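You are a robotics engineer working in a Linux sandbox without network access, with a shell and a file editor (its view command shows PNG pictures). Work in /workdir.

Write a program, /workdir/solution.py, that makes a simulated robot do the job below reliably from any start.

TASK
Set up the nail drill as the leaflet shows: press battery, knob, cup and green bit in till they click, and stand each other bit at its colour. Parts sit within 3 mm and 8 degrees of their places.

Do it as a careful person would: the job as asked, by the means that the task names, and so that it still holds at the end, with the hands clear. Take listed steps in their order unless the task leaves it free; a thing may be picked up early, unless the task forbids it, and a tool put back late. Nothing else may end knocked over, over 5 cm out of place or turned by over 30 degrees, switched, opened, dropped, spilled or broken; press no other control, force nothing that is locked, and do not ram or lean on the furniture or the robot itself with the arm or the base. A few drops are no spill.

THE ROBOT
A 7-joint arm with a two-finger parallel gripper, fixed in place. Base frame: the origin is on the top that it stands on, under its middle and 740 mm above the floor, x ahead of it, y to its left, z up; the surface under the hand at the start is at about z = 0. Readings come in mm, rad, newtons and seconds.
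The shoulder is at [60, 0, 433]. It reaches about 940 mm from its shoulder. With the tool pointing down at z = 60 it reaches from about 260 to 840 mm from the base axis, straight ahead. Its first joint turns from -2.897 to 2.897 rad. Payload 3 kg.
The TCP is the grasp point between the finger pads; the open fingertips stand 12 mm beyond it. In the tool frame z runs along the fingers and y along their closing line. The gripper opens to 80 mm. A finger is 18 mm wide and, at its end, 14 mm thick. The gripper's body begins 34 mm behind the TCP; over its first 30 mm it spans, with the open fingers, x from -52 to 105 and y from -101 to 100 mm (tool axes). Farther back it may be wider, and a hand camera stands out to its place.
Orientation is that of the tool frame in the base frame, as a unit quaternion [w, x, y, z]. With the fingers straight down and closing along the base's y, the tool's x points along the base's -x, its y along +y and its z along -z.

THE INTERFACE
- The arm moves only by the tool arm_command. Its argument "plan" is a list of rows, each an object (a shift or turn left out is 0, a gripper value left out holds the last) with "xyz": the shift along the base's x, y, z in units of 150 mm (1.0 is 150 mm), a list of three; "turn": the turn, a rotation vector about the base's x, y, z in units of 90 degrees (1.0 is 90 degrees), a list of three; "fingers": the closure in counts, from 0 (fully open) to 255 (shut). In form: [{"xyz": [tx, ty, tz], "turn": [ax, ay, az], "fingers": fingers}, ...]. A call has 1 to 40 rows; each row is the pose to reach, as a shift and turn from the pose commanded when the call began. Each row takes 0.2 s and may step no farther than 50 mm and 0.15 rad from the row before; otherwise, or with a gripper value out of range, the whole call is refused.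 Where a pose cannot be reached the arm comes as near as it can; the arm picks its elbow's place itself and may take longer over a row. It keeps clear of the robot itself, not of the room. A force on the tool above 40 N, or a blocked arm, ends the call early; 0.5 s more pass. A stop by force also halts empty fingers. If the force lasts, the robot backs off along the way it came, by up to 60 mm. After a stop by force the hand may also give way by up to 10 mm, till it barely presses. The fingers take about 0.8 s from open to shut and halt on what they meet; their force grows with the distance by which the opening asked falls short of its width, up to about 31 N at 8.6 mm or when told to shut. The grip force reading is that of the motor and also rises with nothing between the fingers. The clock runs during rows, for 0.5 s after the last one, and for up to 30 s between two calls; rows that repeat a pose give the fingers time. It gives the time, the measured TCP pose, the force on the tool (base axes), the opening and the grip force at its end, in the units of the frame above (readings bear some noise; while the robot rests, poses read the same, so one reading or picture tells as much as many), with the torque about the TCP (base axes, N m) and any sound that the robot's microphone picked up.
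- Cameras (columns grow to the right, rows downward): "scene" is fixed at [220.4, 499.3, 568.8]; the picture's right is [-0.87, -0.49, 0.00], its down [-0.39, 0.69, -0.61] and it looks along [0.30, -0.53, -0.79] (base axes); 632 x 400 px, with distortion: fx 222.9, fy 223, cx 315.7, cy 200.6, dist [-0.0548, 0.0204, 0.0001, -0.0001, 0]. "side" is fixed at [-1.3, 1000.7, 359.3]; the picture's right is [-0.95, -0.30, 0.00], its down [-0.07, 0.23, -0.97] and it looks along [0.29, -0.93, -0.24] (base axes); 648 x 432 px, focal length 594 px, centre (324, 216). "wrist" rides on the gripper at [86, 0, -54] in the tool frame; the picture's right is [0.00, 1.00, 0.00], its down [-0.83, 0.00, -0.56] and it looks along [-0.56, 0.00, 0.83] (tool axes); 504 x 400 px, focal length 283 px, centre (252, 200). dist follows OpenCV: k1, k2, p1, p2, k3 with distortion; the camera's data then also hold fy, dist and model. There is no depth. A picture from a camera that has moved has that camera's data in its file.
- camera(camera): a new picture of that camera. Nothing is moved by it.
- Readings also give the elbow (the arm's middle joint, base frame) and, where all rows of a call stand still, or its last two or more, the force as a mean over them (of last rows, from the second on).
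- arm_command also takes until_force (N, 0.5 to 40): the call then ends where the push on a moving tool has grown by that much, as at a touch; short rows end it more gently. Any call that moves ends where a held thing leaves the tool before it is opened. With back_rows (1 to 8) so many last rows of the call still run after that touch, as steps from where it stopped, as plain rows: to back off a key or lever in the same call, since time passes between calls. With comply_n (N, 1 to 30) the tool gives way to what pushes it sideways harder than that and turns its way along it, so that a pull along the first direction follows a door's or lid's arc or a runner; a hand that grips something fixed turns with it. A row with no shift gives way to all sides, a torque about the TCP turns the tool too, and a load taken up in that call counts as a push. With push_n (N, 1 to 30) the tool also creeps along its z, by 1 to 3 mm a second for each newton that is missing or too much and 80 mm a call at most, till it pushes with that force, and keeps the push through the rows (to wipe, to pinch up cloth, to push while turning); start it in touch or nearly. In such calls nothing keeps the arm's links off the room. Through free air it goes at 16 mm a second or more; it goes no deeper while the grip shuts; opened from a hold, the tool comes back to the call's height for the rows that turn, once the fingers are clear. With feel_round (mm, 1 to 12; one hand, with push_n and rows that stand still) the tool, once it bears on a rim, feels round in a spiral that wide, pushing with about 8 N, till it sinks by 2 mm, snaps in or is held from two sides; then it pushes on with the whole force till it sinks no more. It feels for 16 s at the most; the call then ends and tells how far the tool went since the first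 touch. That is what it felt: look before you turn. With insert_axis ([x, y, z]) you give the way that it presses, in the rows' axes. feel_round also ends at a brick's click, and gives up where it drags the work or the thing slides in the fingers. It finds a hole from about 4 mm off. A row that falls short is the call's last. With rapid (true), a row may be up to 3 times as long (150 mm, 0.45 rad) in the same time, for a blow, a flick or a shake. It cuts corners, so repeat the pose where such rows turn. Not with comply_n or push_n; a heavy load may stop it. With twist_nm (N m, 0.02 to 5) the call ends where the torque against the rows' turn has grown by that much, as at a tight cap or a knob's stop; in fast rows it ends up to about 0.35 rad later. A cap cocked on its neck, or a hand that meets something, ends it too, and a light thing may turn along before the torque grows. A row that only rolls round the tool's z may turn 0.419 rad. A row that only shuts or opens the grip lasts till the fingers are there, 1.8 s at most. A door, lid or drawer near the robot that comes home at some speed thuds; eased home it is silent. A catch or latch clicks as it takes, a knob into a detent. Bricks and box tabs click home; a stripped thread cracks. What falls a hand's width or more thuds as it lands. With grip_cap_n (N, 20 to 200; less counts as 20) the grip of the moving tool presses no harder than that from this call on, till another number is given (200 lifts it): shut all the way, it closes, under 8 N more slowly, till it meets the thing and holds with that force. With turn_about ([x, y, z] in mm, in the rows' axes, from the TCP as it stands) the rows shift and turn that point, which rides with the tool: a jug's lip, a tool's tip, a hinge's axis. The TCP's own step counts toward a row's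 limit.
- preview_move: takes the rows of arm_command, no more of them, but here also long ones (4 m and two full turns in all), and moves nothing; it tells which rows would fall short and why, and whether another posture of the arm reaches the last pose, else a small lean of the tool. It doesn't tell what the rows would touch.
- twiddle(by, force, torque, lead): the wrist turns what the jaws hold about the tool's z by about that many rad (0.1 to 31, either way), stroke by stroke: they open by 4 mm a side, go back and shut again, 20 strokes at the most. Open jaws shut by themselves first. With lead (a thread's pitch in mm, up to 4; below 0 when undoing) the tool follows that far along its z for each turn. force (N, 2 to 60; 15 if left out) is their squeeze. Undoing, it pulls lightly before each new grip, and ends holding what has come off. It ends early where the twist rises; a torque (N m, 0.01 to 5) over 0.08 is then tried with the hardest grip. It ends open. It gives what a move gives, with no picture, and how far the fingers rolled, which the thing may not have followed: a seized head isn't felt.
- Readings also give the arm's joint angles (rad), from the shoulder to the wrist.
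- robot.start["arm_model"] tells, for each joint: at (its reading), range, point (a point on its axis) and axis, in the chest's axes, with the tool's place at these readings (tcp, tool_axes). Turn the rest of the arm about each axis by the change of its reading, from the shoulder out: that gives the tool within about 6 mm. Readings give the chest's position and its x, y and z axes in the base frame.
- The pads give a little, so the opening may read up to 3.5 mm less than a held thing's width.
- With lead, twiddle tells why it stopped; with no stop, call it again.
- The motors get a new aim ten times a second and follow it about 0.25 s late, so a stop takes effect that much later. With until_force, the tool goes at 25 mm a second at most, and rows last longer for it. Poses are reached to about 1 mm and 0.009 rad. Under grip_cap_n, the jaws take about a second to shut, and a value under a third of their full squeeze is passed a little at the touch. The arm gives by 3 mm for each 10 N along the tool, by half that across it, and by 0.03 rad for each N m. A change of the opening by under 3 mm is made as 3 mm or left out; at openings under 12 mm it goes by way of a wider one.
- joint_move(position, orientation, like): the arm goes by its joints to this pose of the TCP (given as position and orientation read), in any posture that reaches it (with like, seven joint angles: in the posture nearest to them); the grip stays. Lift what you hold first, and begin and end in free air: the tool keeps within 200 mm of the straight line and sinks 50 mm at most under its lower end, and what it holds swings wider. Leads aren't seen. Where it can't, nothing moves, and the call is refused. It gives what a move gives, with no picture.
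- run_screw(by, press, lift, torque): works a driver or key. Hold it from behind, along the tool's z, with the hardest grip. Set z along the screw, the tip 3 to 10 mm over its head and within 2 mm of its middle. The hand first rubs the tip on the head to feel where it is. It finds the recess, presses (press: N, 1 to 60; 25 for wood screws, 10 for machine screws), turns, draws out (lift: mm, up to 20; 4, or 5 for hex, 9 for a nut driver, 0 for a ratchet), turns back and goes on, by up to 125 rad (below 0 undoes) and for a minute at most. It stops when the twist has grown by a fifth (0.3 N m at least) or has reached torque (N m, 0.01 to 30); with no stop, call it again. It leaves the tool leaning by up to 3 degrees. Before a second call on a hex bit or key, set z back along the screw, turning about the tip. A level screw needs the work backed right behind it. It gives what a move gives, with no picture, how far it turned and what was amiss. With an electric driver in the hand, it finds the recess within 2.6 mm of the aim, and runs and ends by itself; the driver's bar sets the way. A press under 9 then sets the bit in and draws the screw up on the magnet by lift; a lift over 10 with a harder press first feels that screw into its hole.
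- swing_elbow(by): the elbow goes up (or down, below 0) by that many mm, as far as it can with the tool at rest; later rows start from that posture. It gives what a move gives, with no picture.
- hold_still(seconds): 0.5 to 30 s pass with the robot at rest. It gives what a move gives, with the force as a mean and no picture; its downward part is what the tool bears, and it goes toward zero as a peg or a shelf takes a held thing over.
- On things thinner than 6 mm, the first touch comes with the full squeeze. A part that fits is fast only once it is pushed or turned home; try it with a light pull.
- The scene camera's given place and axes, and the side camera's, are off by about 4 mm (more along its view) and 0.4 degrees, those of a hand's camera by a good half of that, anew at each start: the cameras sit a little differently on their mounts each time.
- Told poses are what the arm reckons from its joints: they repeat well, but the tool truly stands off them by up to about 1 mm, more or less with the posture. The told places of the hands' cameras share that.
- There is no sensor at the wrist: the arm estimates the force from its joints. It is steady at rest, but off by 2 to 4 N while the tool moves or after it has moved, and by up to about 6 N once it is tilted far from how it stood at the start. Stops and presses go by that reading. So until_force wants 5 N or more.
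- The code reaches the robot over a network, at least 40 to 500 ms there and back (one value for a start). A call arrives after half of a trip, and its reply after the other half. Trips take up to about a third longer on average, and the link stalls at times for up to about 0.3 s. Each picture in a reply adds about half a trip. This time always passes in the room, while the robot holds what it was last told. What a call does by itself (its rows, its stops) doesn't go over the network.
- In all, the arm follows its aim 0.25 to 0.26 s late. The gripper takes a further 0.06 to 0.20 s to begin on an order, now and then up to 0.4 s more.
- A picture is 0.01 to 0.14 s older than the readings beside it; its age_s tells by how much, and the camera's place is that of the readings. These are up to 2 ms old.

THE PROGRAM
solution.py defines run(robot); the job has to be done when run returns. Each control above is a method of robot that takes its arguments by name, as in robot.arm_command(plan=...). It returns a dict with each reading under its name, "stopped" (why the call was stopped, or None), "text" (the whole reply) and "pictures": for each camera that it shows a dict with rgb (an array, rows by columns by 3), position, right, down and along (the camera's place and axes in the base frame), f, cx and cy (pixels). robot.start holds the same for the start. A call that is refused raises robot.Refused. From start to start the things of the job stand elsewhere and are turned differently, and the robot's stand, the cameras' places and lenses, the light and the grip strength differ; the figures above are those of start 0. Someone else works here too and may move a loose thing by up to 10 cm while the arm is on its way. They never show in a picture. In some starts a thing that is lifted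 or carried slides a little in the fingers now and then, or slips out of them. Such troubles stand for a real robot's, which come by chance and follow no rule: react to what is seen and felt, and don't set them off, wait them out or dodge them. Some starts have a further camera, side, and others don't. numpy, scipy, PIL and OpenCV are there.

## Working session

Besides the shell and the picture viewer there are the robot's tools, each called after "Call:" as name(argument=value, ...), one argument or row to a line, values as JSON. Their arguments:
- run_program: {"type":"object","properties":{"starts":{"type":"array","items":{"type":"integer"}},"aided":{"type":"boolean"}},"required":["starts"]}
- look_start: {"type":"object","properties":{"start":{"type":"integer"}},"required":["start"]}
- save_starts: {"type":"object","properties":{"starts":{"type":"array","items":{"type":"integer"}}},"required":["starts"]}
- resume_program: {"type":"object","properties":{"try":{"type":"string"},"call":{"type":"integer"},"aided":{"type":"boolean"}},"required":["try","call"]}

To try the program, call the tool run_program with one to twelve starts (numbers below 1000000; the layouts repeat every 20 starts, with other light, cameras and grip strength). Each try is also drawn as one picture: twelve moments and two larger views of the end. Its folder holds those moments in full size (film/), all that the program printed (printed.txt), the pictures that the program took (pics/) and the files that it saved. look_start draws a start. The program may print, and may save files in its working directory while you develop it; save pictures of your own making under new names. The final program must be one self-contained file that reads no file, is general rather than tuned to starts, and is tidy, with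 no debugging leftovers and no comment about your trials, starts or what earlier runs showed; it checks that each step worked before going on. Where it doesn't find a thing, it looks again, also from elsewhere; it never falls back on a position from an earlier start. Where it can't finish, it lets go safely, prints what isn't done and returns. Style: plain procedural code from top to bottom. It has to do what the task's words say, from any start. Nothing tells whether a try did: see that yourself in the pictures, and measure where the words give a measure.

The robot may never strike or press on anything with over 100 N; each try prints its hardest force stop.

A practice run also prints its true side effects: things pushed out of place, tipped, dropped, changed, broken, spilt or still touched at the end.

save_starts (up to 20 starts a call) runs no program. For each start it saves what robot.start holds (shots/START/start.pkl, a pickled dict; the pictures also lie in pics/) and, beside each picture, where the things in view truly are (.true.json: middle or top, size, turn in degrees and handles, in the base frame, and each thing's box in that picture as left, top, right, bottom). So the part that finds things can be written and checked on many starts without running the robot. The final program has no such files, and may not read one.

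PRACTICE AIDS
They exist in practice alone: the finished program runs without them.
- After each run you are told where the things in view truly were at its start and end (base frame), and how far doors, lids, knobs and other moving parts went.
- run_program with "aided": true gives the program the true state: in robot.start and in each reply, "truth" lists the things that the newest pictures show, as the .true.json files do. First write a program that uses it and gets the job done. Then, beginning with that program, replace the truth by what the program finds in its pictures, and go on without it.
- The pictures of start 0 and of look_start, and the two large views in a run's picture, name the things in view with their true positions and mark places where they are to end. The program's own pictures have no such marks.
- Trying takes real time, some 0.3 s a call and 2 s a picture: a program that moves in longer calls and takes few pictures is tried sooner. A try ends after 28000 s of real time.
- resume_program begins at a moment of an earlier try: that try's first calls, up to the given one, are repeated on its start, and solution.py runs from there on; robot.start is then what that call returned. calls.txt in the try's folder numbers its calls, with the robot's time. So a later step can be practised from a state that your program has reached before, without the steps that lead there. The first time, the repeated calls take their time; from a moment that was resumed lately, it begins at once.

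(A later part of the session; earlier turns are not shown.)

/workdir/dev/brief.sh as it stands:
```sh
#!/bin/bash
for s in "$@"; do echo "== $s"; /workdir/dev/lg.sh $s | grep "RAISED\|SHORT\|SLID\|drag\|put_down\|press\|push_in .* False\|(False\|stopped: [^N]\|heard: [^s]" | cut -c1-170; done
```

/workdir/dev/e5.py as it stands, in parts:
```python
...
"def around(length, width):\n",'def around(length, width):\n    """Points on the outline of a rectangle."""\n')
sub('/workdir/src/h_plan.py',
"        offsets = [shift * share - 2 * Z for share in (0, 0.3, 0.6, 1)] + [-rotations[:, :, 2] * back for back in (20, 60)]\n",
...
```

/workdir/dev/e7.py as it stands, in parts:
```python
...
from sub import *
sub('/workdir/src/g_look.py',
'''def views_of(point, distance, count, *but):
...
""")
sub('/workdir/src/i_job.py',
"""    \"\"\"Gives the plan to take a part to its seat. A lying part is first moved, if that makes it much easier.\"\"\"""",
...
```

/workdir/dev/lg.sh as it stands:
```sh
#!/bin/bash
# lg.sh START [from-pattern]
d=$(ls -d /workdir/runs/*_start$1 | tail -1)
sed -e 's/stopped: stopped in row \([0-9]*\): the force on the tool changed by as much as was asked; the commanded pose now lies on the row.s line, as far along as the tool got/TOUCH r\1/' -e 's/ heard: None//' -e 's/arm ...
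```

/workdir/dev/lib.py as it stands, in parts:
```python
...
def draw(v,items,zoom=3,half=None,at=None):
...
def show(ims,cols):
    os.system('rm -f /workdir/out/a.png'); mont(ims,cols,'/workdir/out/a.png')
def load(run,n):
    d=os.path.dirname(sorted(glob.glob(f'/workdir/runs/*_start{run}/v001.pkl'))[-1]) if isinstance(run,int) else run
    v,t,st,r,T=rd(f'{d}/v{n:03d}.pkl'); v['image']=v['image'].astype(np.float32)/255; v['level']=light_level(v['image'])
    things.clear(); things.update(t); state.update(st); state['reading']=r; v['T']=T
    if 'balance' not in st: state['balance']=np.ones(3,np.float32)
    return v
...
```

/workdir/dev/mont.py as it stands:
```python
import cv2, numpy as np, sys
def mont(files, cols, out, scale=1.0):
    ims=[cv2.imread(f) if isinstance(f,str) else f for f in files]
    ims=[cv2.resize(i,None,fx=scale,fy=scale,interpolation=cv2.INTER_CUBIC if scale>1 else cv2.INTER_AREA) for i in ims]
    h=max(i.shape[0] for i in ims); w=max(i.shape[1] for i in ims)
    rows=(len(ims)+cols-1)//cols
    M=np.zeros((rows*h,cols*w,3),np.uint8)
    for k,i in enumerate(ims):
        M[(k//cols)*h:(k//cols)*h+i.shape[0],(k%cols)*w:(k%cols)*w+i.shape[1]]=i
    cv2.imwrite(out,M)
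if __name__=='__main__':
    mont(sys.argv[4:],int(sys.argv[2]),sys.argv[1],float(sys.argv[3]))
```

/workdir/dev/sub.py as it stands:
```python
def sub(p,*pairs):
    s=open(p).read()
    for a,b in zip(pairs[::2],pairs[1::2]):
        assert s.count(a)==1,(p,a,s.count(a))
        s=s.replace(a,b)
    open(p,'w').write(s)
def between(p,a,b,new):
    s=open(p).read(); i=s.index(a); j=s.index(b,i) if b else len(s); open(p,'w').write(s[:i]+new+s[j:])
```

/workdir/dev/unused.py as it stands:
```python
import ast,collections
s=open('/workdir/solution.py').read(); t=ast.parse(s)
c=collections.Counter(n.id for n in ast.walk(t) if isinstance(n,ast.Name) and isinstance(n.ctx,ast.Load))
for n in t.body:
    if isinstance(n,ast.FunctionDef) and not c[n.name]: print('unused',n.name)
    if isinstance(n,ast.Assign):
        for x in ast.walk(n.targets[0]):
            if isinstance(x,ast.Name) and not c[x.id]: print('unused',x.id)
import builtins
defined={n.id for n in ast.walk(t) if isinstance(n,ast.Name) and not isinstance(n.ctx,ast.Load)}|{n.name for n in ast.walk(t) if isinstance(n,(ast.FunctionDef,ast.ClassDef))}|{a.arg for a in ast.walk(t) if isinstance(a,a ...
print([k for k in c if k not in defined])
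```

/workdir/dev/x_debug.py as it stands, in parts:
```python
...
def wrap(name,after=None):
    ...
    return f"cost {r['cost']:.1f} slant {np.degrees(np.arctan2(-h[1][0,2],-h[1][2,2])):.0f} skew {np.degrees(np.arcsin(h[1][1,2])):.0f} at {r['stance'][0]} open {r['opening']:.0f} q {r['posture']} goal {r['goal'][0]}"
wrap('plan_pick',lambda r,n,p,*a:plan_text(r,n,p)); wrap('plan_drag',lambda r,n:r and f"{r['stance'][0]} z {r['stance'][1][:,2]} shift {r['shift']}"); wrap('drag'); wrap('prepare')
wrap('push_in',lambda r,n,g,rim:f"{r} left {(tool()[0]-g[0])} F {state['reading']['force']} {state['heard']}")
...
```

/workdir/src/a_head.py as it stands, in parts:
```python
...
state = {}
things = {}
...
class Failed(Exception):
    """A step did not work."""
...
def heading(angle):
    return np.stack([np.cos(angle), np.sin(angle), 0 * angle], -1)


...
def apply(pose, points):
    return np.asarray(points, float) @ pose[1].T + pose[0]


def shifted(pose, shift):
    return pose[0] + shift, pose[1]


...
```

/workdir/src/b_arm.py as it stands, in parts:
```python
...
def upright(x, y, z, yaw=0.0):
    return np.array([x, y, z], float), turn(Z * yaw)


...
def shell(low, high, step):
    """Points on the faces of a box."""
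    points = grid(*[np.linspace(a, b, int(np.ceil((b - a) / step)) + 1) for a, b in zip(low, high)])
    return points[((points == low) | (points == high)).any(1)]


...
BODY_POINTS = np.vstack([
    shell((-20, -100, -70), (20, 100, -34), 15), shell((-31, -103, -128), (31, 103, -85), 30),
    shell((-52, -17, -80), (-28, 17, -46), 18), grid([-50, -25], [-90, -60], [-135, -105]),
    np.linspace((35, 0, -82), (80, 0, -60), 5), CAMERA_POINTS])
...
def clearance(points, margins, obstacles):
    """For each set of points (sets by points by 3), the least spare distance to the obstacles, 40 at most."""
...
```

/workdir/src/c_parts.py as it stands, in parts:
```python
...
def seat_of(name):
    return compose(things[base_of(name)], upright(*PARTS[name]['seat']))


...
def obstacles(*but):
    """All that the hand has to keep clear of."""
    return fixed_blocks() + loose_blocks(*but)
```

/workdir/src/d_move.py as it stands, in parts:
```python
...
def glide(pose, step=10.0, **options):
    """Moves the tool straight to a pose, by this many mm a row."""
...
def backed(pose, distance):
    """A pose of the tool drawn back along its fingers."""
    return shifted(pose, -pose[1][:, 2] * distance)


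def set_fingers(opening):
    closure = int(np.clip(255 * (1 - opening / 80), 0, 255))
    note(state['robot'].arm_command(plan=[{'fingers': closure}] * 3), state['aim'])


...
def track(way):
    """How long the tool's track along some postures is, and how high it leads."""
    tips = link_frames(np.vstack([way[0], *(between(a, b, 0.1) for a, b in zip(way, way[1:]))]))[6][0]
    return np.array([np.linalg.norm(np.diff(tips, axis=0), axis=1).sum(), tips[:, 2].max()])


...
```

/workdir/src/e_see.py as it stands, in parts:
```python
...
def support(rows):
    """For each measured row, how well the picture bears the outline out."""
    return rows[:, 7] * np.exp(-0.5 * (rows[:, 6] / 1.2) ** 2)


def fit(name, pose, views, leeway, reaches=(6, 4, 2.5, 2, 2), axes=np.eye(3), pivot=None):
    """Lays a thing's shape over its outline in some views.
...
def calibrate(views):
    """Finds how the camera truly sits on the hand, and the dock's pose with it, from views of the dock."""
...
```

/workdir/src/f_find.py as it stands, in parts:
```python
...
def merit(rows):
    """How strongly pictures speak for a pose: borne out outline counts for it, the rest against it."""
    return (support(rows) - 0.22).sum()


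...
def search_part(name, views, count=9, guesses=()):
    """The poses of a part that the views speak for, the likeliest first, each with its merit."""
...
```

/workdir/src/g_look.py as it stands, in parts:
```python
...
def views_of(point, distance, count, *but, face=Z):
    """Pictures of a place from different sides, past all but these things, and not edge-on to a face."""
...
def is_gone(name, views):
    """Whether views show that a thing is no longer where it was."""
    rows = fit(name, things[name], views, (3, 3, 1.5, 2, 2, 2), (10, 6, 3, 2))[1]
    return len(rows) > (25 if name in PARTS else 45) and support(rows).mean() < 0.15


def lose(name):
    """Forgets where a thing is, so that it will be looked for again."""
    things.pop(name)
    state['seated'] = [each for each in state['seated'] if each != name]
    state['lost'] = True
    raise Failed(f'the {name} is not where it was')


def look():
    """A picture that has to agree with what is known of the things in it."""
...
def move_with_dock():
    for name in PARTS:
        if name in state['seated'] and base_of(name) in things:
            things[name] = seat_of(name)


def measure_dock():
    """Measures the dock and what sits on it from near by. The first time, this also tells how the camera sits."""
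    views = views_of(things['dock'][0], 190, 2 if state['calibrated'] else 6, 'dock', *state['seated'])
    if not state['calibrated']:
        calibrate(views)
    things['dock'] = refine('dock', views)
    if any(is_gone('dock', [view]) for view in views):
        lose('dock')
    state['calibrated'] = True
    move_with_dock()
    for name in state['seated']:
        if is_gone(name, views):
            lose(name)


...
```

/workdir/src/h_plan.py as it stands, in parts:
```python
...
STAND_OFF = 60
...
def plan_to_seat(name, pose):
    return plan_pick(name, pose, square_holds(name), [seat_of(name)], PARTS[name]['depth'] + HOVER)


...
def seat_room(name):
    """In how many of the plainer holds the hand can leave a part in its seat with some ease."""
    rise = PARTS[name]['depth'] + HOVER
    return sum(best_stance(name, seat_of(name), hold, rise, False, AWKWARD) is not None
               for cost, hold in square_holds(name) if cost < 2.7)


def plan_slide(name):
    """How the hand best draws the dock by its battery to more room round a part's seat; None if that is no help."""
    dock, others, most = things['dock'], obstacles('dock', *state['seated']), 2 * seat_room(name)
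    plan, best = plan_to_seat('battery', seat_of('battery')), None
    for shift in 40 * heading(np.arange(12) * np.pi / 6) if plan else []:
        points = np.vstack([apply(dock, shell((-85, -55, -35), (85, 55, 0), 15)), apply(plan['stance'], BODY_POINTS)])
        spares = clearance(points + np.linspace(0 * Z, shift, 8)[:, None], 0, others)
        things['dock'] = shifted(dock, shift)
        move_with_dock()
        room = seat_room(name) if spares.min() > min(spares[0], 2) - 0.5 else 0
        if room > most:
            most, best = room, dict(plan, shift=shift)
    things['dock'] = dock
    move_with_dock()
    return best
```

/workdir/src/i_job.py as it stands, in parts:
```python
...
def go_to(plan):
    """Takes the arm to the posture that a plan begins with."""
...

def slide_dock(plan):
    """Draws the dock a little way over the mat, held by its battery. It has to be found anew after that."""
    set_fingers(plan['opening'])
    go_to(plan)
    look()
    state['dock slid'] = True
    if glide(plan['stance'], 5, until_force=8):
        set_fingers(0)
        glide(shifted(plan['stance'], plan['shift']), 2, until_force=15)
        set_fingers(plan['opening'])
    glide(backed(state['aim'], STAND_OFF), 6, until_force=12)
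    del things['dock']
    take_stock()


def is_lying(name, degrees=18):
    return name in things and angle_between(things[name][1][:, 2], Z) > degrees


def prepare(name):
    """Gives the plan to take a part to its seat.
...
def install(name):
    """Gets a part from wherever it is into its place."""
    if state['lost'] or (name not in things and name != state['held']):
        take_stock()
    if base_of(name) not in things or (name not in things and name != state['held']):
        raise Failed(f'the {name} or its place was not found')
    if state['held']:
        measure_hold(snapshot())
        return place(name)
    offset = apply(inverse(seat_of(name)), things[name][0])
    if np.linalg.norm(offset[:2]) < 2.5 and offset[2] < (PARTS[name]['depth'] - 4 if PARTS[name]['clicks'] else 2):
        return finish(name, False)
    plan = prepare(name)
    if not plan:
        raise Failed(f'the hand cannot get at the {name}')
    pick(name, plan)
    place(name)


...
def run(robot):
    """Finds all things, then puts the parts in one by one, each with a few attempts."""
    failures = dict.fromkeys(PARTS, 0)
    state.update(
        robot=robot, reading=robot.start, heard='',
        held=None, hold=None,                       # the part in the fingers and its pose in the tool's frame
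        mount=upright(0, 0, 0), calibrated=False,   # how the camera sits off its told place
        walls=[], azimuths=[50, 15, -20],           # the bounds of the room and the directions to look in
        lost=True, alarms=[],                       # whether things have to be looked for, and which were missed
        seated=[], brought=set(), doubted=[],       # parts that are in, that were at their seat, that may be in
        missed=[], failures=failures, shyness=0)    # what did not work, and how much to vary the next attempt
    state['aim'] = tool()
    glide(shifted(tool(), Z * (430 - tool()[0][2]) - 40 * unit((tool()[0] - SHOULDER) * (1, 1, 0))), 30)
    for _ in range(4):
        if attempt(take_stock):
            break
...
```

```bash
cd /workdir; cat > /tmp/e6.py <<'EOF'
exec(open('/workdir/dev/sub.py').read())
between('/workdir/src/h_plan.py','def plan_slide(name):',None,'''def plan_slide(name):
    """How the hand best draws the dock by its battery to more room round a part's seat; None if that is no help.

    The dock goes a short way only, or back to where it stood before someone moved it.
    """
    dock, others, most = things['dock'], obstacles('dock', *state['seated']), 2 * seat_room(name)
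    plan, best = plan_to_seat('battery', seat_of('battery')), None
    for shift in [*(40 * heading(np.arange(12) * np.pi / 6)), (state['home'] - dock[0]) * (1, 1, 0)] if plan else []:
        points = np.vstack([apply(dock, shell((-85, -55, -35), (85, 55, 0), 15)), apply(plan['stance'], BODY_POINTS)])
        spares = clearance(points + np.linspace(0 * Z, shift, 12)[:, None], 0, others)
        things['dock'] = shifted(dock, shift)
        move_with_dock()
        room = seat_room(name) if spares.min() > min(spares[0], 2) - 0.5 else 0
        if room > most:
            most, best = room, dict(plan, shift=shift)
    things['dock'] = dock
    move_with_dock()
    return best
''')
between('/workdir/src/i_job.py','def slide_dock(plan):','def is_lying(','''def make_room(name):
    """Draws the dock over the mat, once at most, if it stands so that the hand can hardly get at a part's seat."""
    plan = 'battery' in state['seated'] and not state['slid'] and seat_room(name) < 5 and plan_slide(name)
    if plan:
        set_fingers(plan['opening'])
        go_to(plan)
        look()
        if glide(plan['stance'], 5, until_force=8):
            set_fingers(0)
            glide(shifted(plan['stance'], plan['shift']), 2.5, until_force=15)
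            set_fingers(plan['opening'])
            state['slid'] = True
        glide(backed(state['aim'], STAND_OFF), 6, until_force=12)
        lose('dock')


''')
sub('/workdir/src/i_job.py','''    plan = prepare(name)
    if not plan:
        raise Failed(f'the hand cannot get at the {name}')''','''    if state['failures'][name]:
        make_room(name)
    plan = prepare(name)
    if not plan:
        raise Failed(f'the hand cannot get at the {name}')''',
'''        mount=upright(0, 0, 0), calibrated=False,   # how the camera sits off its told place
''','''        mount=upright(0, 0, 0),                     # how the camera sits off its told place
        home=None, slid=False,                      # where the dock first stood, and whether the hand has moved it
''')
sub('/workdir/src/g_look.py','''    views = views_of(things['dock'][0], 190, 2 if state['calibrated'] else 6, 'dock', *state['seated'])
    if not state['calibrated']:
        calibrate(views)''','''    first = state['home'] is None
    views = views_of(things['dock'][0], 190, 6 if first else 2, 'dock', *state['seated'])
    if first:
        calibrate(views)''','''    state['calibrated'] = True
''','''    if first:
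        state['home'] = things['dock'][0]
''')
sub('/workdir/dev/x_debug.py',"wrap('drag');","wrap('drag'); wrap('plan_slide',lambda r,n:r and r['shift']); wrap('find_low_way',lambda r,a,b,c:r and track(r));")
EOF
python /tmp/e6.py; grep -n calibrated src/*.py; awk 'length>120' src/*.py; dev/build.sh; python dev/unused.py
```

```text
1911 solution.py
['np', 'ConvexHull', 'cv2', 'pickle', 'time', 'Rotation', 'traceback', 'trouble', 'e']
```

Call:
run_program(
  starts=[367,364,371,372],
  aided=true,
)

```text
start 367: the program ran to its end; ended at 1238 s after 787 calls; force stops 0; side effects: none; picture: runs/037_start367/film.png
truly, at the start (base frame, mm): nail drill dock middle [291.0, 168.0, 26.0], turned -69.0 degrees; drill handpiece middle [316.0, 388.0, 59.0], turned 101.0 degrees; polishing bit middle [313.0, -132.0, 28.0], turned 92.0 degrees; polishing bit middle [348.0, -49.0, 29.0], turned 92.0 degrees; drill battery pack middle [185.0, 435.0, 49.0], turned -59.0 degrees; speed knob middle [224.0, 366.0, 29.0], turned 101.0 degrees; handpiece cup middle [415.0, 456.0, 15.0], turned 96.0 degrees; polishing bit middle [228.0, -134.0, 30.0], turned 92.0 degrees; nail drill leaflet middle [565.0, 142.0, 133.0], turned -89.0 degrees; nail drill parts board middle [271.0, -92.0, 10.0], turned -88.0 degrees
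truly, at the end (base frame, mm): nail drill dock middle [291.0, 167.0, 26.0], turned -69.0 degrees; drill handpiece middle [331.0, 123.0, 99.0], turned 72.0 degrees; polishing bit middle [240.0, 198.0, 45.0], turned -111.0 degrees; polishing bit middle [251.0, 169.0, 46.0], turned -140.0 degrees; polishing bit middle [263.0, 139.0, 46.0], turned -116.0 degrees; polishing bit middle [274.0, 110.0, 44.0], turned 30.0 degrees; drill battery pack middle [291.0, 227.0, 43.0], turned -68.0 degrees; speed knob middle [309.0, 174.0, 49.0], turned 98.0 degrees; handpiece cup middle [332.0, 123.0, 50.0], turned -58.0 degrees; polishing bit middle [331.0, 123.0, 163.0], turned -59.0 degrees; nail drill leaflet middle [565.0, 142.0, 133.0], turned -89.0 degrees; nail drill parts board middle [271.0, -93.0, 10.0], turned -88.0 degrees
Trouble: the arm found no way.
Trouble: the knob is not where it was.
Trouble: the knob or its place was not found.
The nail drill is set up.
cpu 365 pictures 148

start 364: the program ran to its end; ended at 1298 s after 723 calls; force stops 0; side effects: none; picture: runs/037_start364/film.png
truly, at the start (base frame, mm): nail drill dock middle [336.0, 193.0, 26.0], turned -15.0 degrees; drill handpiece middle [310.0, 383.0, 59.0], turned 90.0 degrees; polishing bit middle [294.0, -126.0, 28.0], turned 90.0 degrees; polishing bit middle [173.0, -46.0, 29.0], turned 91.0 degrees; polishing bit middle [331.0, -45.0, 29.0], turned 91.0 degrees; polishing bit middle [253.0, -45.0, 27.0], turned 91.0 degrees; drill battery pack middle [190.0, 453.0, 49.0], turned -70.0 degrees; speed knob middle [215.0, 378.0, 29.0], turned 90.0 degrees; handpiece cup middle [430.0, 431.0, 15.0], turned 83.0 degrees; polishing bit middle [208.0, -126.0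, 30.0], turned 91.0 degrees; nail drill leaflet middle [560.0, 172.0, 133.0], turned -90.0 degrees; nail drill parts board middle [253.0, -85.0, 10.0], turned -89.0 degrees
truly, at the end (base frame, mm): nail drill dock middle [336.0, 193.0, 26.0], turned -15.0 degrees; drill handpiece middle [397.0, 199.0, 99.0], turned 67.0 degrees; polishing bit middle [281.0, 170.0, 45.0], turned -75.0 degrees; polishing bit middle [311.0, 162.0, 46.0], turned -120.0 degrees; polishing bit middle [342.0, 154.0, 46.0], turned -82.0 degrees; polishing bit middle [373.0, 145.0, 44.0], turned -14.0 degrees; drill battery pack middle [288.0, 229.0, 44.0], turned -15.0 degrees; speed knob middle [342.0, 212.0, 49.0], turned -108.0 degrees; handpiece cup middle [396.0, 199.0, 50.0], turned 110.0 degrees; polishing bit middle [397.0, 199.0, 163.0], turned 167.0 degrees; nail drill leaflet middle [560.0, 172.0, 133.0], turned -90.0 degrees
Trouble: the yellow slipped out of the fingers.
The nail drill is set up.
cpu 268 pictures 126

start 371: the program ran to its end; ended at 1027 s after 720 calls; force stops 1, the hardest at 40 N; side effects: none; picture: runs/037_start371/film.png
truly, at the start (base frame, mm): nail drill dock middle [414.0, -19.0, 26.0], turned -141.0 degrees; drill handpiece middle [577.0, 81.0, 59.0], turned 50.0 degrees; polishing bit middle [192.0, -224.0, 28.0], turned 41.0 degrees; polishing bit middle [173.0, -80.0, 29.0], turned 41.0 degrees; polishing bit middle [279.0, -199.0, 29.0], turned 41.0 degrees; polishing bit middle [288.0, -88.0, 5.0], turned -26.0 degrees; drill battery pack middle [530.0, 211.0, 49.0], turned -110.0 degrees; speed knob middle [501.0, 138.0, 29.0], turned 50.0 degrees; handpiece cup middle [621.0, 141.0, 30.0],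 turned 50.0 degrees; polishing bit middle [136.0, -160.0, 30.0], turned 41.0 degrees; nail drill leaflet middle [572.0, -198.0, 133.0], turned -135.0 degrees; nail drill parts board middle [553.0, 146.0, 10.0], turned -130.0 degrees
truly, at the end (base frame, mm): nail drill dock middle [414.0, -20.0, 26.0], turned -141.0 degrees; drill handpiece middle [384.0, -72.0, 99.0], turned 9.0 degrees; polishing bit middle [429.0, 38.0, 45.0], turned 78.0 degrees; polishing bit middle [405.0, 18.0, 46.0], turned 115.0 degrees; polishing bit middle [379.0, -2.0, 46.0], turned 98.0 degrees; polishing bit middle [355.0, -22.0, 44.0], turned -51.0 degrees; drill battery pack middle [472.0, -2.0, 43.0], turned -142.0 degrees; speed knob middle [427.0, -35.0, 49.0], turned -21.0 degrees; handpiece cup middle [384.0, -72.0, 50.0], turned 26.0 degrees; polishing bit middle [384.0, -72.0, 163.0], turned 124.0 degrees
The nail drill is set up.
cpu 284 pictures 126

start 372: the program ran to its end; ended at 1165 s after 723 calls; force stops 0; side effects: none; picture: runs/037_start372/film.png
truly, at the start (base frame, mm): nail drill dock middle [430.0, -20.0, 26.0], turned 109.0 degrees; drill handpiece middle [590.0, 104.0, 59.0], turned 44.0 degrees; polishing bit middle [252.0, -218.0, 28.0], turned 42.0 degrees; polishing bit middle [232.0, -75.0, 29.0], turned 42.0 degrees; polishing bit middle [338.0, -193.0, 29.0], turned 42.0 degrees; polishing bit middle [285.0, -134.0, 27.0], turned 42.0 degrees; drill battery pack middle [558.0, 239.0, 49.0], turned -116.0 degrees; speed knob middle [521.0, 169.0, 29.0], turned 44.0 degrees; handpiece cup middle [660.0, 65.0, 20.0], turned -21.0 degrees; polishing bit middle [196.0, -154.0, 30.0], turned 42.0 degrees;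 nail drill leaflet middle [533.0, -252.0, 133.0], turned -136.0 degrees; nail drill parts board middle [574.0, 172.0, 10.0], turned -136.0 degrees; nail drill parts board middle [256.0, -161.0, 10.0], turned -138.0 degrees
truly, at the end (base frame, mm): nail drill dock middle [430.0, -20.0, 26.0], turned 109.0 degrees; drill handpiece middle [391.0, 25.0, 99.0], turned 19.0 degrees; polishing bit middle [481.0, -54.0, 45.0], turned 134.0 degrees; polishing bit middle [469.0, -24.0, 46.0], turned 11.0 degrees; polishing bit middle [460.0, 7.0, 46.0], turned 142.0 degrees; polishing bit middle [449.0, 37.0, 44.0], turned -84.0 degrees; drill battery pack middle [428.0, -80.0, 43.0], turned -71.0 degrees; speed knob middle [412.0, -27.0, 49.0], turned 153.0 degrees; handpiece cup middle [391.0, 25.0, 50.0], turned 106.0 degrees; polishing bit middle [391.0, 25.0, 163.0], turned 116.0 degrees
Trouble: the knob or its place was not found.
Trouble: the hand has no room.
Trouble: the hand has no room.
The nail drill is set up.
cpu 284 pictures 138
```

```bash
cd /workdir; dev/brief.sh 367 364 371 372; for s in 367 364 371 372; do dev/lg.sh $s | grep "find_low_way" | sed 's/.*c[0-9]* //' | tr '\n' ' '; echo; dev/lg.sh $s | grep -c REFUSED; done; dev/lg.sh 367 | grep -v "plan_pick.*False\|grasped grip\|measure_hold" | sed -n 12,70p
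```

```text
== 367
216s pick black RAISED Failed('the arm found no way') v 29 call 98
216s prepare black RAISED Failed('the arm found no way') v 29 call 98
295s SHORT [0. 0.2 3. ] call 158 time_s: 296.2 position: [290.5, 228.1, 67.0] orientation: [0.002, 0.827, -0.562, 0.004] force: [-1.3, 2.4, 5.4] torque: [0.19, -0.06, -0.
322s pick knob RAISED Failed('the knob is not where it was') v 39 call 172
356s inspect knob v46 c193 cpu6 (False, array([280.6, 412.5, 17.8]))
383s inspect knob v48 c201 cpu8 (False, array([283.7, 85.3, 50.6]))
395s inspect knob v50 c207 cpu6 (False, array([345.4, 114. , 47.2]))
426s inspect knob v57 c225 cpu6 (False, array([281. , 413. , 17.5]))
453s inspect knob v59 c234 cpu6 (False, array([345.3, 109.7, 46.9]))
468s inspect knob v61 c242 cpu6 (False, array([335.4, 123.4, 49.5]))
839s SLID from grasped grip@[3.8 0. 8.4] tip@[39.1 0. 11.9]
892s put_down v107 c527 cpu7 
== 364
374s SLID from grasped grip@[0.1 0. 4.2] tip@[0.2 -0. 15.2]
988s joint_move call 576 stopped: the held thing left the tool; the commanded pose is now the measured one F [1.0, -1.4, -1.3] at [352.8, 9.0, 132.0] gap 0.0
990s place yellow RAISED Failed('the yellow slipped out of the fingers') v 101 call 576
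1156s put_down v114 c657 cpu7 
== 371
129s inspect knob v19 c63 cpu6 (False, array([505.2, 139.1, 15.3]))
159s inspect knob v21 c72 cpu8 (False, array([381.6, -89.7, 50.1]))
169s inspect knob v23 c77 cpu4 (False, array([372.1, -75.3, 54.7]))
278s call 122 stopped: stopped in row 6: the force on the tool passed its limit at 40 N (the readings are from after the stop); the commanded pose is now the measured one
328s put_down v39 c160 cpu6 
386s SHORT [0. -0.1 3. ] call 211 time_s: 386.9 position: [472.2, -1.6, 73.9] orientation: [-0.008, -0.331, 0.943, -0.001] force: [1.6, 2.0, 3.7] torque: [0.28, 0.24, -0.
387s SHORT [-0.2 0. 3.8] call 212 time_s: 387.9 position: [472.0, -1.5, 73.7] orientation: [-0.007, -0.33, 0.944, -0.002] force: [2.8, 1.3, 4.8] torque: [0.29, 0.22, -0.1
388s SHORT [-0.1 0.3 4.2] call 213 time_s: 388.8 position: [472.1, -1.2, 73.1] orientation: [-0.008, -0.331, 0.944, -0.001] force: [1.1, 1.7, 6.5] torque: [0.28, 0.28, -0
390s SHORT [0. -0.2 3. ] call 215 time_s: 390.7 position: [472.2, -1.7, 69.9] orientation: [-0.007, -0.331, 0.943, -0.001] force: [0.9, 1.7, 3.4] torque: [0.3, 0.14, -0.1
391s SHORT [-0.2 0.1 3.5] call 216 time_s: 391.7 position: [472.0, -1.4, 69.4] orientation: [-0.006, -0.331, 0.944, -0.002] force: [2.7, 1.0, 3.3] torque: [0.31, 0.14, -0
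392s SHORT [-0.1 0.1 3.5] call 217 time_s: 392.6 position: [472.1, -1.4, 68.4] orientation: [-0.007, -0.331, 0.944, -0.001] force: [1.5, 1.7, 3.3] torque: [0.3, 0.2, -0.1
393s SHORT [0.2 0. 3.5] call 218 time_s: 393.6 position: [472.4, -1.5, 67.4] orientation: [-0.007, -0.331, 0.944, -0.001] force: [1.4, 1.9, 3.5] torque: [0.28, 0.22, -0.0
394s SHORT [-0.1 0.1 3. ] call 219 time_s: 394.5 position: [472.1, -1.4, 65.9] orientation: [-0.007, -0.331, 0.944, -0.001] force: [1.8, 1.5, 3.6] torque: [0.32, 0.21, -0
468s SLID from grasped grip@[-0.2 0. 3.9] tip@[-0.2 0. 14.9]
== 372
133s inspect knob v19 c61 cpu7 (False, array([528.4, 174.5, 13.4]))
155s inspect knob v21 c68 cpu7 (False, array([482.4, -77.8, 38.9]))
172s inspect knob v23 c76 cpu7 (False, array([485.1, -77.2, 37.1]))
380s inspect knob v48 c205 cpu6 (False, array([524.6, 171.1, 18.1]))
409s inspect knob v50 c213 cpu8 (False, array([485.2, -77.8, 37. ]))
425s inspect knob v52 c220 cpu6 (False, array([483.1, -78.3, 39.3]))
553s SLID from grasped grip@[-0.9 0. 6.6] tip@[26.5 0. 25. ]
553s place cup RAISED Failed('the hand has no room') v 71 call 303
553s place cup RAISED Failed('the hand has no room') v 72 call 304
612s put_down v74 c346 cpu7 
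[240.2 119.4] [360.4 146.3] [569.6 181.3] [302.1 177.4] cpu6 [666.1 272.6] [603.2 168. ] [548.8 158.8] cpu6 [665.9 276.8] [416.8 181.3] [709.3 265.9] 
0
[254.5 120.6] [268.5 115. ] [378.2 118.5] [244.9 177.9] cpu6 None [437.5 216.4] [351.7 135.8] [397.9 177.6] cpu9 None [383.6 132.3] [644.1 180.2] cpu13 None 
0
[515.6 115. ] [222.4 119.9] [275. 122.] [474.5 149.8] [279.1 177.3] cpu5 [403.8 220.7] [778.1 223.7] cpu10 None cpu4 [557.7 236.1] [419.3 204. ] cpu4 [601.8 198.4] 
0
[375.6 132.4] [289.7 115. ] [821.1 132.5] [535.9 118.5] [225. 177.6] cpu5 [472.9 227.3] cpu15 None [420.9 160.2] [303.4 121.9] [414.7 187.1] [344.3 125.5] 
0
184s inspect black v29 c97 cpu4 (True, 'err [-0.3 -1.2 -0.3] tilt 83:82')
184s take_stock v29 c97 cpu66 
184s plan_pick black v29 c97 cpu6 cost 12.4 slant 110 skew -40 at [207.4 28.7 16.1] open 30 q [-0.9 0.7 0.7 2.8 -1.2 0.7 -2.4] goal [99.6 607.4 2. ]
216s pick black RAISED Failed('the arm found no way') v 29 call 98
216s prepare black RAISED Failed('the arm found no way') v 29 call 98
216s plan_pick battery v29 c98 cost 0.5 slant -0 skew -0 at [185.1 435.2 71. ] open 35 q [1.3 0.4 -0. 2.5 0. 0.2 -0.8] goal [290.2 227.2 13.5]
216s prepare battery v29 c98 
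239s refine battery v30 c103 [184.7 435.5 18.4] err [-0.3 0.5 -1.7] tilt 0:0
241s refine battery v31 c105 [184.6 435.5 18.4] err [-0.3 0.5 -1.7] tilt 0:0
243s refine battery v32 c107 [184.7 435.5 18.6] err [-0.2 0.4 -1.6] tilt 0:0
249s pick battery v33 c112 
249s find_low_way v33 c112 [240.2 119.4]
262s refine dock v34 c126 [290.2 167.1 39.1] err [-0.8 -0.9 -0.9] tilt 0:0
265s refine dock v35 c128 [290.1 167. 39.2] err [-0.9 -1. -0.8] tilt 0:0
267s refine dock v36 c130 [290.1 167.1 39.2] err [-0.9 -0.9 -0.8] tilt 0:0
270s call 133 TOUCH r6 F [-0.5, 0.1, 0.8] at [290.5, 227.9, 89.0] gap 20.7
295s SHORT [0. 0.2 3. ] call 158 time_s: 296.2 position: [290.5, 228.1, 67.0] orientation: [0.002, 0.827, -0.562, 0.004] force: [-1.3, 2.4, 5.4] torque: [0.19, -0.06, -0.02] finger_gap: 20.7
296s call 159 stopped: None heard: snap F [0.1, 3.6, 4.6] at [290.4, 228.2, 65.5] gap 20.7
297s push_in battery v36 c159 True left [-0.3 0.8 -0.4] F [0.1, 3.6, 4.6] snap
303s offset_from_seat battery v37 c163 -0.43572050502009496 err [-0.8 0.2 -1. ] tilt 0:0
303s place battery v37 c163 cpu5 
303s plan_pick knob v37 c163 cpu5 cost 7.0 slant 0 skew 0 at [223. 366. 34.3] open 44 q [1.1 0.5 0. 2.6 0. 0. 1.4] goal [308.8 174.4 39.2]
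303s prepare knob v37 c163 cpu5 
316s refine knob v38 c168 [223.2 366.1 19.3] err [-0.8 0.1 -0.6] tilt 0:0
322s pick knob RAISED Failed('the knob is not where it was') v 39 call 172
342s survey v44 c186 [50, 15, -20, -55, 85]
356s inspect knob v46 c193 cpu6 (False, array([280.6, 412.5, 17.8]))
383s inspect knob v48 c201 cpu8 (False, array([283.7, 85.3, 50.6]))
395s inspect knob v50 c207 cpu6 (False, array([345.4, 114. , 47.2]))
395s take_stock v50 c207 cpu32 
411s survey v55 c218 [50, 15, -20, -55, 85]
426s inspect knob v57 c225 cpu6 (False, array([281. , 413. , 17.5]))
453s inspect knob v59 c234 cpu6 (False, array([345.3, 109.7, 46.9]))
468s inspect knob v61 c242 cpu6 (False, array([335.4, 123.4, 49.5]))
468s take_stock v61 c242 cpu29 
485s survey v66 c254 [50, 15, -20, -55, 85]
498s inspect knob v68 c261 cpu5 (True, 'err [-0.8 0.2 -0.6] tilt 0:0')
498s take_stock v68 c261 cpu8 
498s plan_pick knob v68 c261 cpu4 cost 7.2 slant 0 skew 0 at [280.2 411.2 34.3] open 44 q [1.1 0.5 0. 2.4 -0. 0.2 -1. ] goal [308.8 174.4 39.2]
498s prepare knob v68 c261 cpu4 
518s refine knob v69 c267 [280.4 411.3 19.2] err [-0.6 0.3 -0.7] tilt 0:0
521s refine knob v70 c269 [280. 411.8 18.5] err [-0.9 0.7 -1.4] tilt 0:0
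523s refine knob v71 c271 [280.2 411.5 18.8] err [-0.8 0.5 -1.1] tilt 0:0
528s pick knob v72 c276 
528s find_low_way v72 c276 [360.4 146.3]
546s refine dock v73 c292 [290.3 166.5 39.4] err [-0.7 -0.5 -0.6] tilt 0:0
549s refine dock v74 c294 [290.3 166.6 39.5] err [-0.7 -0.4 -0.5] tilt 0:0
552s refine dock v75 c296 [290.3 166.5 39.6] err [-0.7 -0.5 -0.4] tilt 0:0
555s call 299 TOUCH r10 F [-0.9, 0.3, -0.2] at [310.2, 173.8, 55.8] gap 29.0
562s call 305 stopped: None heard: snap F [-3.8, -0.2, 16.1] at [309.7, 174.2, 54.6] gap 29.0
563s push_in knob v75 c305 True left [-0.5 0.6 -0.4] F [-3.8, -0.2, 16.1] snap
569s offset_from_seat knob v76 c309 0.0994518435938474 err [-0.1 -0.2 -0.3] tilt 0:0
569s place knob v76 c309 cpu6 
569s plan_pick cup v76 c309 cost 7.8 slant 52 skew -0 at [427.8 457. 18. ] open 44 q [0.7 1.1 0.1 1.3 0.3 1.3 0.5] goal [331.2 122.3 27.6]
569s prepare cup v76 c309 
584s refine cup v77 c317 [392.5 453.7 14.4] err [-0.6 -0.2 0.2] tilt 88:90
586s refine cup v78 c319 [392.3 453.8 13.7] err [-0.9 -0. -0.7] tilt 88:90
588s refine cup v79 c321 [392.2 453.8 13.9] err [-1. -0. -0.7] tilt 89:90
594s pick cup v80 c326 
```

```bash
cd /workdir; grep -c "inspect knob.*False" runs/03[567]*/log.txt | grep -v ":0"; sed -n 125,215p src/f_find.py; cat > dev/t75.py <<'EOF'
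exec(open('/workdir/dev/lib.py').read())
ims=[]
for s,n in ((367,46),(367,57),(371,19),(372,19),(372,48)):
    V=[load(s,n-1),load(s,n)]
    T=V[-1]['T']['knob']; true=upright(T['centre'][0],T['centre'][1],20)
    guess=things['knob']
    found=search_part('knob',V,2,[guess])
    p,rows=fit('knob',true,V,(1,1,1,1,1,1))
    print(s,n,'guess',guess[0]-true[0],'found',[(round(m,1),(q[0]-true[0]).round(1),q[1][2,2].round(2)) for m,q in found],'true',round(merit(rows),1),len(rows),support(rows).mean().round(2))
    things['knob']=p
    print('   gone',[is_gone('knob',[v]) for v in V])
    for v in V: ims.append(draw(v,[('knob',p)],zoom=3,half=55))
show(ims,4)
EOF
python dev/t75.py
```

```text
runs/036_start366/log.txt:3
runs/037_start367/log.txt:6
runs/037_start371/log.txt:3
runs/037_start372/log.txt:6
        alike += [(things['leaflet'], SHAPES['leaflet'][0], 0)] * ('leaflet' in things) + others[:2 * len(FINGER)]
        like = picture_likeness(view, main['colour']) * uncovered(view, alike)
        size = view['focal'] * np.sort(np.ptp(main['corners'], axis=0))[1] / eye_of(view)[0][2]
        response = cv2.GaussianBlur(like, (0, 0), 0.3 * size) - cv2.GaussianBlur(like, (0, 0), size)
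        responses.append(response)
        peaks = np.argwhere((response == cv2.dilate(response, np.ones((int(size) | 1,) * 2))) & (response > 0.08))
        for peak in peaks[np.argsort(-response[tuple(peaks.T)])[:25]]:
            eye, ray = eye_of(view)[0], rays(view, peak[::-1])
            if ray[2] < -0.3:
                points.append(eye + np.outer((np.arange(4, 90, 3.0) - eye[2]) / ray[2], ray))
    if not points:
        return []
    points = np.vstack(points)
    points = points[inside_mat(points) > -30]
    total, seen_by = np.zeros(len(points)), np.zeros(len(points))
    for view, response in zip(views, responses if len(points) else []):
        pixels = np.clip(project(view, points), -9, 9999)
        seen = in_picture(view, pixels) & ~hidden(view, points, solids(view, name))
        total, seen_by = total + seen * sample(response, pixels[None])[0], seen_by + seen
    scores = total / (seen_by + 0.7) - 0.0005 * abs(points[:, 2] - 35)
    found = []
    while len(found) < count and len(points) and scores.max() > 0.04:
        found.append(points[scores.argmax()])
        scores[np.linalg.norm((points - found[-1]) * (1, 1, 0.4), axis=1) < main['radius'] * 1.2] = 0
    return found


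def attitudes(name):
    """The ways that a part may stand or lie."""
    headings = heading(np.arange(12) * np.pi / 6)
    if name == 'battery':
        return [frame(z, x) for level in headings[:6] for z, x in ((Z, level), (level, Z), (level, np.cross(Z, level)))]
    leaning = [frame(level + Z * rise) for rise in (-0.5, 1) for level in headings[::2]]
    return [np.eye(3), frame(-Z)] + [frame(level) for level in headings] + leaning


def ground_under(points):
    """The height of the mat, the board or the dock that lies under each point."""
    ground = 0
    for name in ('dock', *BOARDS):
        if name in things:
            over = (abs(apply(inverse(things[name]), points)[..., :2]) < size_of(name)[:2] / 2).all(-1)
            ground = np.maximum(ground, things[name][0][2] * over)
    return ground


def floating(name, pose):
    """How far a part in this pose would float over what bears it: in a board's hole if it can, and out of it.

    An upright part goes all the way into a hole, one that leans may stick at any depth.
    """
    corners = apply(pose, corners_of(name))
    ground = ground_under(corners)
    lowest = (corners[:, 2] - ground).argmin()
    height, lean = corners[lowest, 2] - ground[lowest], angle_between(pose[1][:, 2], Z)
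    sunk = PARTS[name]['sunk'] * (lean < 50 and 0 < ground[lowest] < 30)
    return np.array([height + (sunk if lean < 10 else np.clip(-height, 0, sunk)), height])


def search_part(name, views, count=9, guesses=()):
    """The poses of a part that the views speak for, the likeliest first, each with its merit."""
    def worth(found):
        return merit(found[1]) / (1 + (abs(floating(name, found[0])).min() / (0.03 * distance)) ** 2)

    main, candidates = SHAPES[name][0], []
    groups = [[(spot - rotation @ main['middle'], rotation) for rotation in attitudes(name)]
              for spot in spots(name, views, count)]
    groups = [[shifted(pose, -Z * floating(name, pose)[0]) for pose in group] for group in groups]
    for group in [[guess] for guess in guesses] + groups:
        spot = apply(group[0], main['middle'])
        near = [view for view in views if in_picture(view, project(view, spot))]
        if not near:
            continue
        distance = np.mean([np.linalg.norm(eye_of(view)[0] - spot) for view in near])
        coarse = np.clip((1600 + 60 * main['radius']) / distance, 5, 18)
        tried = [fit(name, pose, near, (8, 8, 3, 10, 10, 15), (coarse, 0.6 * coarse)) for pose in group]
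        poses = [pose for pose, _ in sorted(tried, key=worth)[-6:]]
        best = max((fit(name, pose, near, (5, 5, 5, 15, 15, 15), (6, 4, 2, 2)) for pose in poses), key=worth)
        for slide in (-0.5, 0.5):
            pose = compose(best[0], upright(0, 0, slide * main['radius']))
            best = max(best, fit(name, pose, near, (5, 5, 5, 15, 15, 15), (coarse, 6, 4, 2, 2)), key=worth)
        upended = compose(best[0], (2 * main['middle'], turn(X * np.pi)))
        best = max(best, fit(name, upended, near, (2, 2, 2, 3, 3, 3), (3, 2, 2)), key=worth)
        if is_there(best[1]) and abs(floating(name, best[0])).min() < 0.04 * distance:
            candidates.append((worth(best) * support(best[1]).mean(), best[0]))
            if candidates[-1][0] > 30 and len(group) > 1:
                break
    return sorted(candidates, key=lambda each: -each[0])
367 46 guess [-0.44  1.55 -2.15] found [(np.float64(12.1), array([-0.9, -2.4, -1.3]), np.float64(0.98)), (np.float64(12.1), array([-0.8, -2.4, -1.4]), np.float64(0.98))] true 49.9 346 0.36
   gone [np.False_, np.False_]
367 57 guess [-0.03  1.98 -2.51] found [(np.float64(11.0), array([ 0.2, -1.8, -1.7]), np.float64(0.99)), (np.float64(10.8), array([ 0.2, -1.8, -1.7]), np.float64(0.99))] true 58.4 407 0.36
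   gone [np.False_, np.False_]
371 19 guess [ 4.21  1.05 -4.72] found [(np.float64(13.5), array([-0.7,  0.2, -0.8]), np.float64(1.0)), (np.float64(13.5), array([-0.8,  0.2, -0.7]), np.float64(1.0))] true 41.4 377 0.33
   gone [np.False_, np.False_]
372 19 guess [ 7.4   5.54 -6.63] found [(np.float64(15.2), array([-0.5, -0.4, -1.8]), np.float64(1.0)), (np.float64(15.1), array([-0.5, -0.4, -1.8]), np.float64(1.0)), (np.float64(3.4), array([ -72. , -102.1,   41.4]), np.float64(-0.45))] true 42.5 319 0.35
   gone [np.False_, np.False_]
372 48 guess [ 3.55  2.13 -1.91] found [(np.float64(8.7), array([-1.2, -1.9, -1.2]), np.float64(0.99)), (np.float64(8.6), array([-1.1, -2.1, -1.2]), np.float64(0.99)), (np.float64(2.0), array([ -35.7, -173.3,   29.6]), np.float64(0.82))] true 36.1 416 0.31
   gone [np.False_, np.False_]
```

```bash
cd /workdir; ls; ls dev; wc -l src/*.py; cat dev/build.sh; cat dev/t75.py
```

```text
__pycache__
dev
out
pics
runs
shots
solution.py
src
start0
ba0.py
ba1.py
base.py
brief.sh
build.sh
col.py
e1.py
e2.py
e3.py
e4.py
e5.py
e6.py
e7.py
kin.py
lg.sh
lib.py
mont.py
pk.py
resume.sh
sub.py
t1.py
t10.py
t11.py
t12.py
t13.py
t14.py
t15.py
t16.py
t17.py
t18.py
t19.py
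t2.py
t20.py
t21.py
t22.py
t23.py
t24.py
t25.py
t26.py
t27.py
t28.py
t29.py
t3.py
t30.py
t31.py
t32.py
t33.py
t34.py
t35.py
t36.py
t37.py
t38.py
t4.py
t40.py
t41.py
t42.py
t43.py
t44.py
t45.py
t46.py
t47.py
t48.py
t49.py
t5.py
t50.py
t51.py
t52.py
t53.py
t54.py
t55.py
t6.py
t60.py
t61.py
t62.py
t63.py
t64.py
t65.py
t66.py
t67.py
t68.py
t69.py
t7.py
t70.py
t71.py
t72.py
t73.py
t74.py
t75.py
t8.py
t9.py
unused.py
v.py
x_collect.py
x_common.py
x_debug.py
x_drop.py
x_mech.py
x_probe.py
x_prof.py
x_refuse.py
x_s1.py
x_stuck.py
x_survey.py
x_test.py
   72 src/a_head.py
  178 src/b_arm.py
  120 src/c_parts.py
  201 src/d_move.py
  226 src/e_see.py
  212 src/f_find.py
  233 src/g_look.py
  245 src/h_plan.py
  345 src/i_job.py
 1832 total
#!/bin/bash
cd /workdir
if [ "$1" = final ]; then cat src/*.py > solution.py; else cat src/*.py dev/x_debug.py > solution.py; fi
python -m py_compile solution.py && wc -l solution.py
exec(open('/workdir/dev/lib.py').read())
ims=[]
for s,n in ((367,46),(367,57),(371,19),(372,19),(372,48)):
    V=[load(s,n-1),load(s,n)]
    T=V[-1]['T']['knob']; true=upright(T['centre'][0],T['centre'][1],20)
    guess=things['knob']
    found=search_part('knob',V,2,[guess])
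    p,rows=fit('knob',true,V,(1,1,1,1,1,1))
    print(s,n,'guess',guess[0]-true[0],'found',[(round(m,1),(q[0]-true[0]).round(1),q[1][2,2].round(2)) for m,q in found],'true',round(merit(rows),1),len(rows),support(rows).mean().round(2))
    things['knob']=p
    print('   gone',[is_gone('knob',[v]) for v in V])
    for v in V: ims.append(draw(v,[('knob',p)],zoom=3,half=55))
show(ims,4)
```

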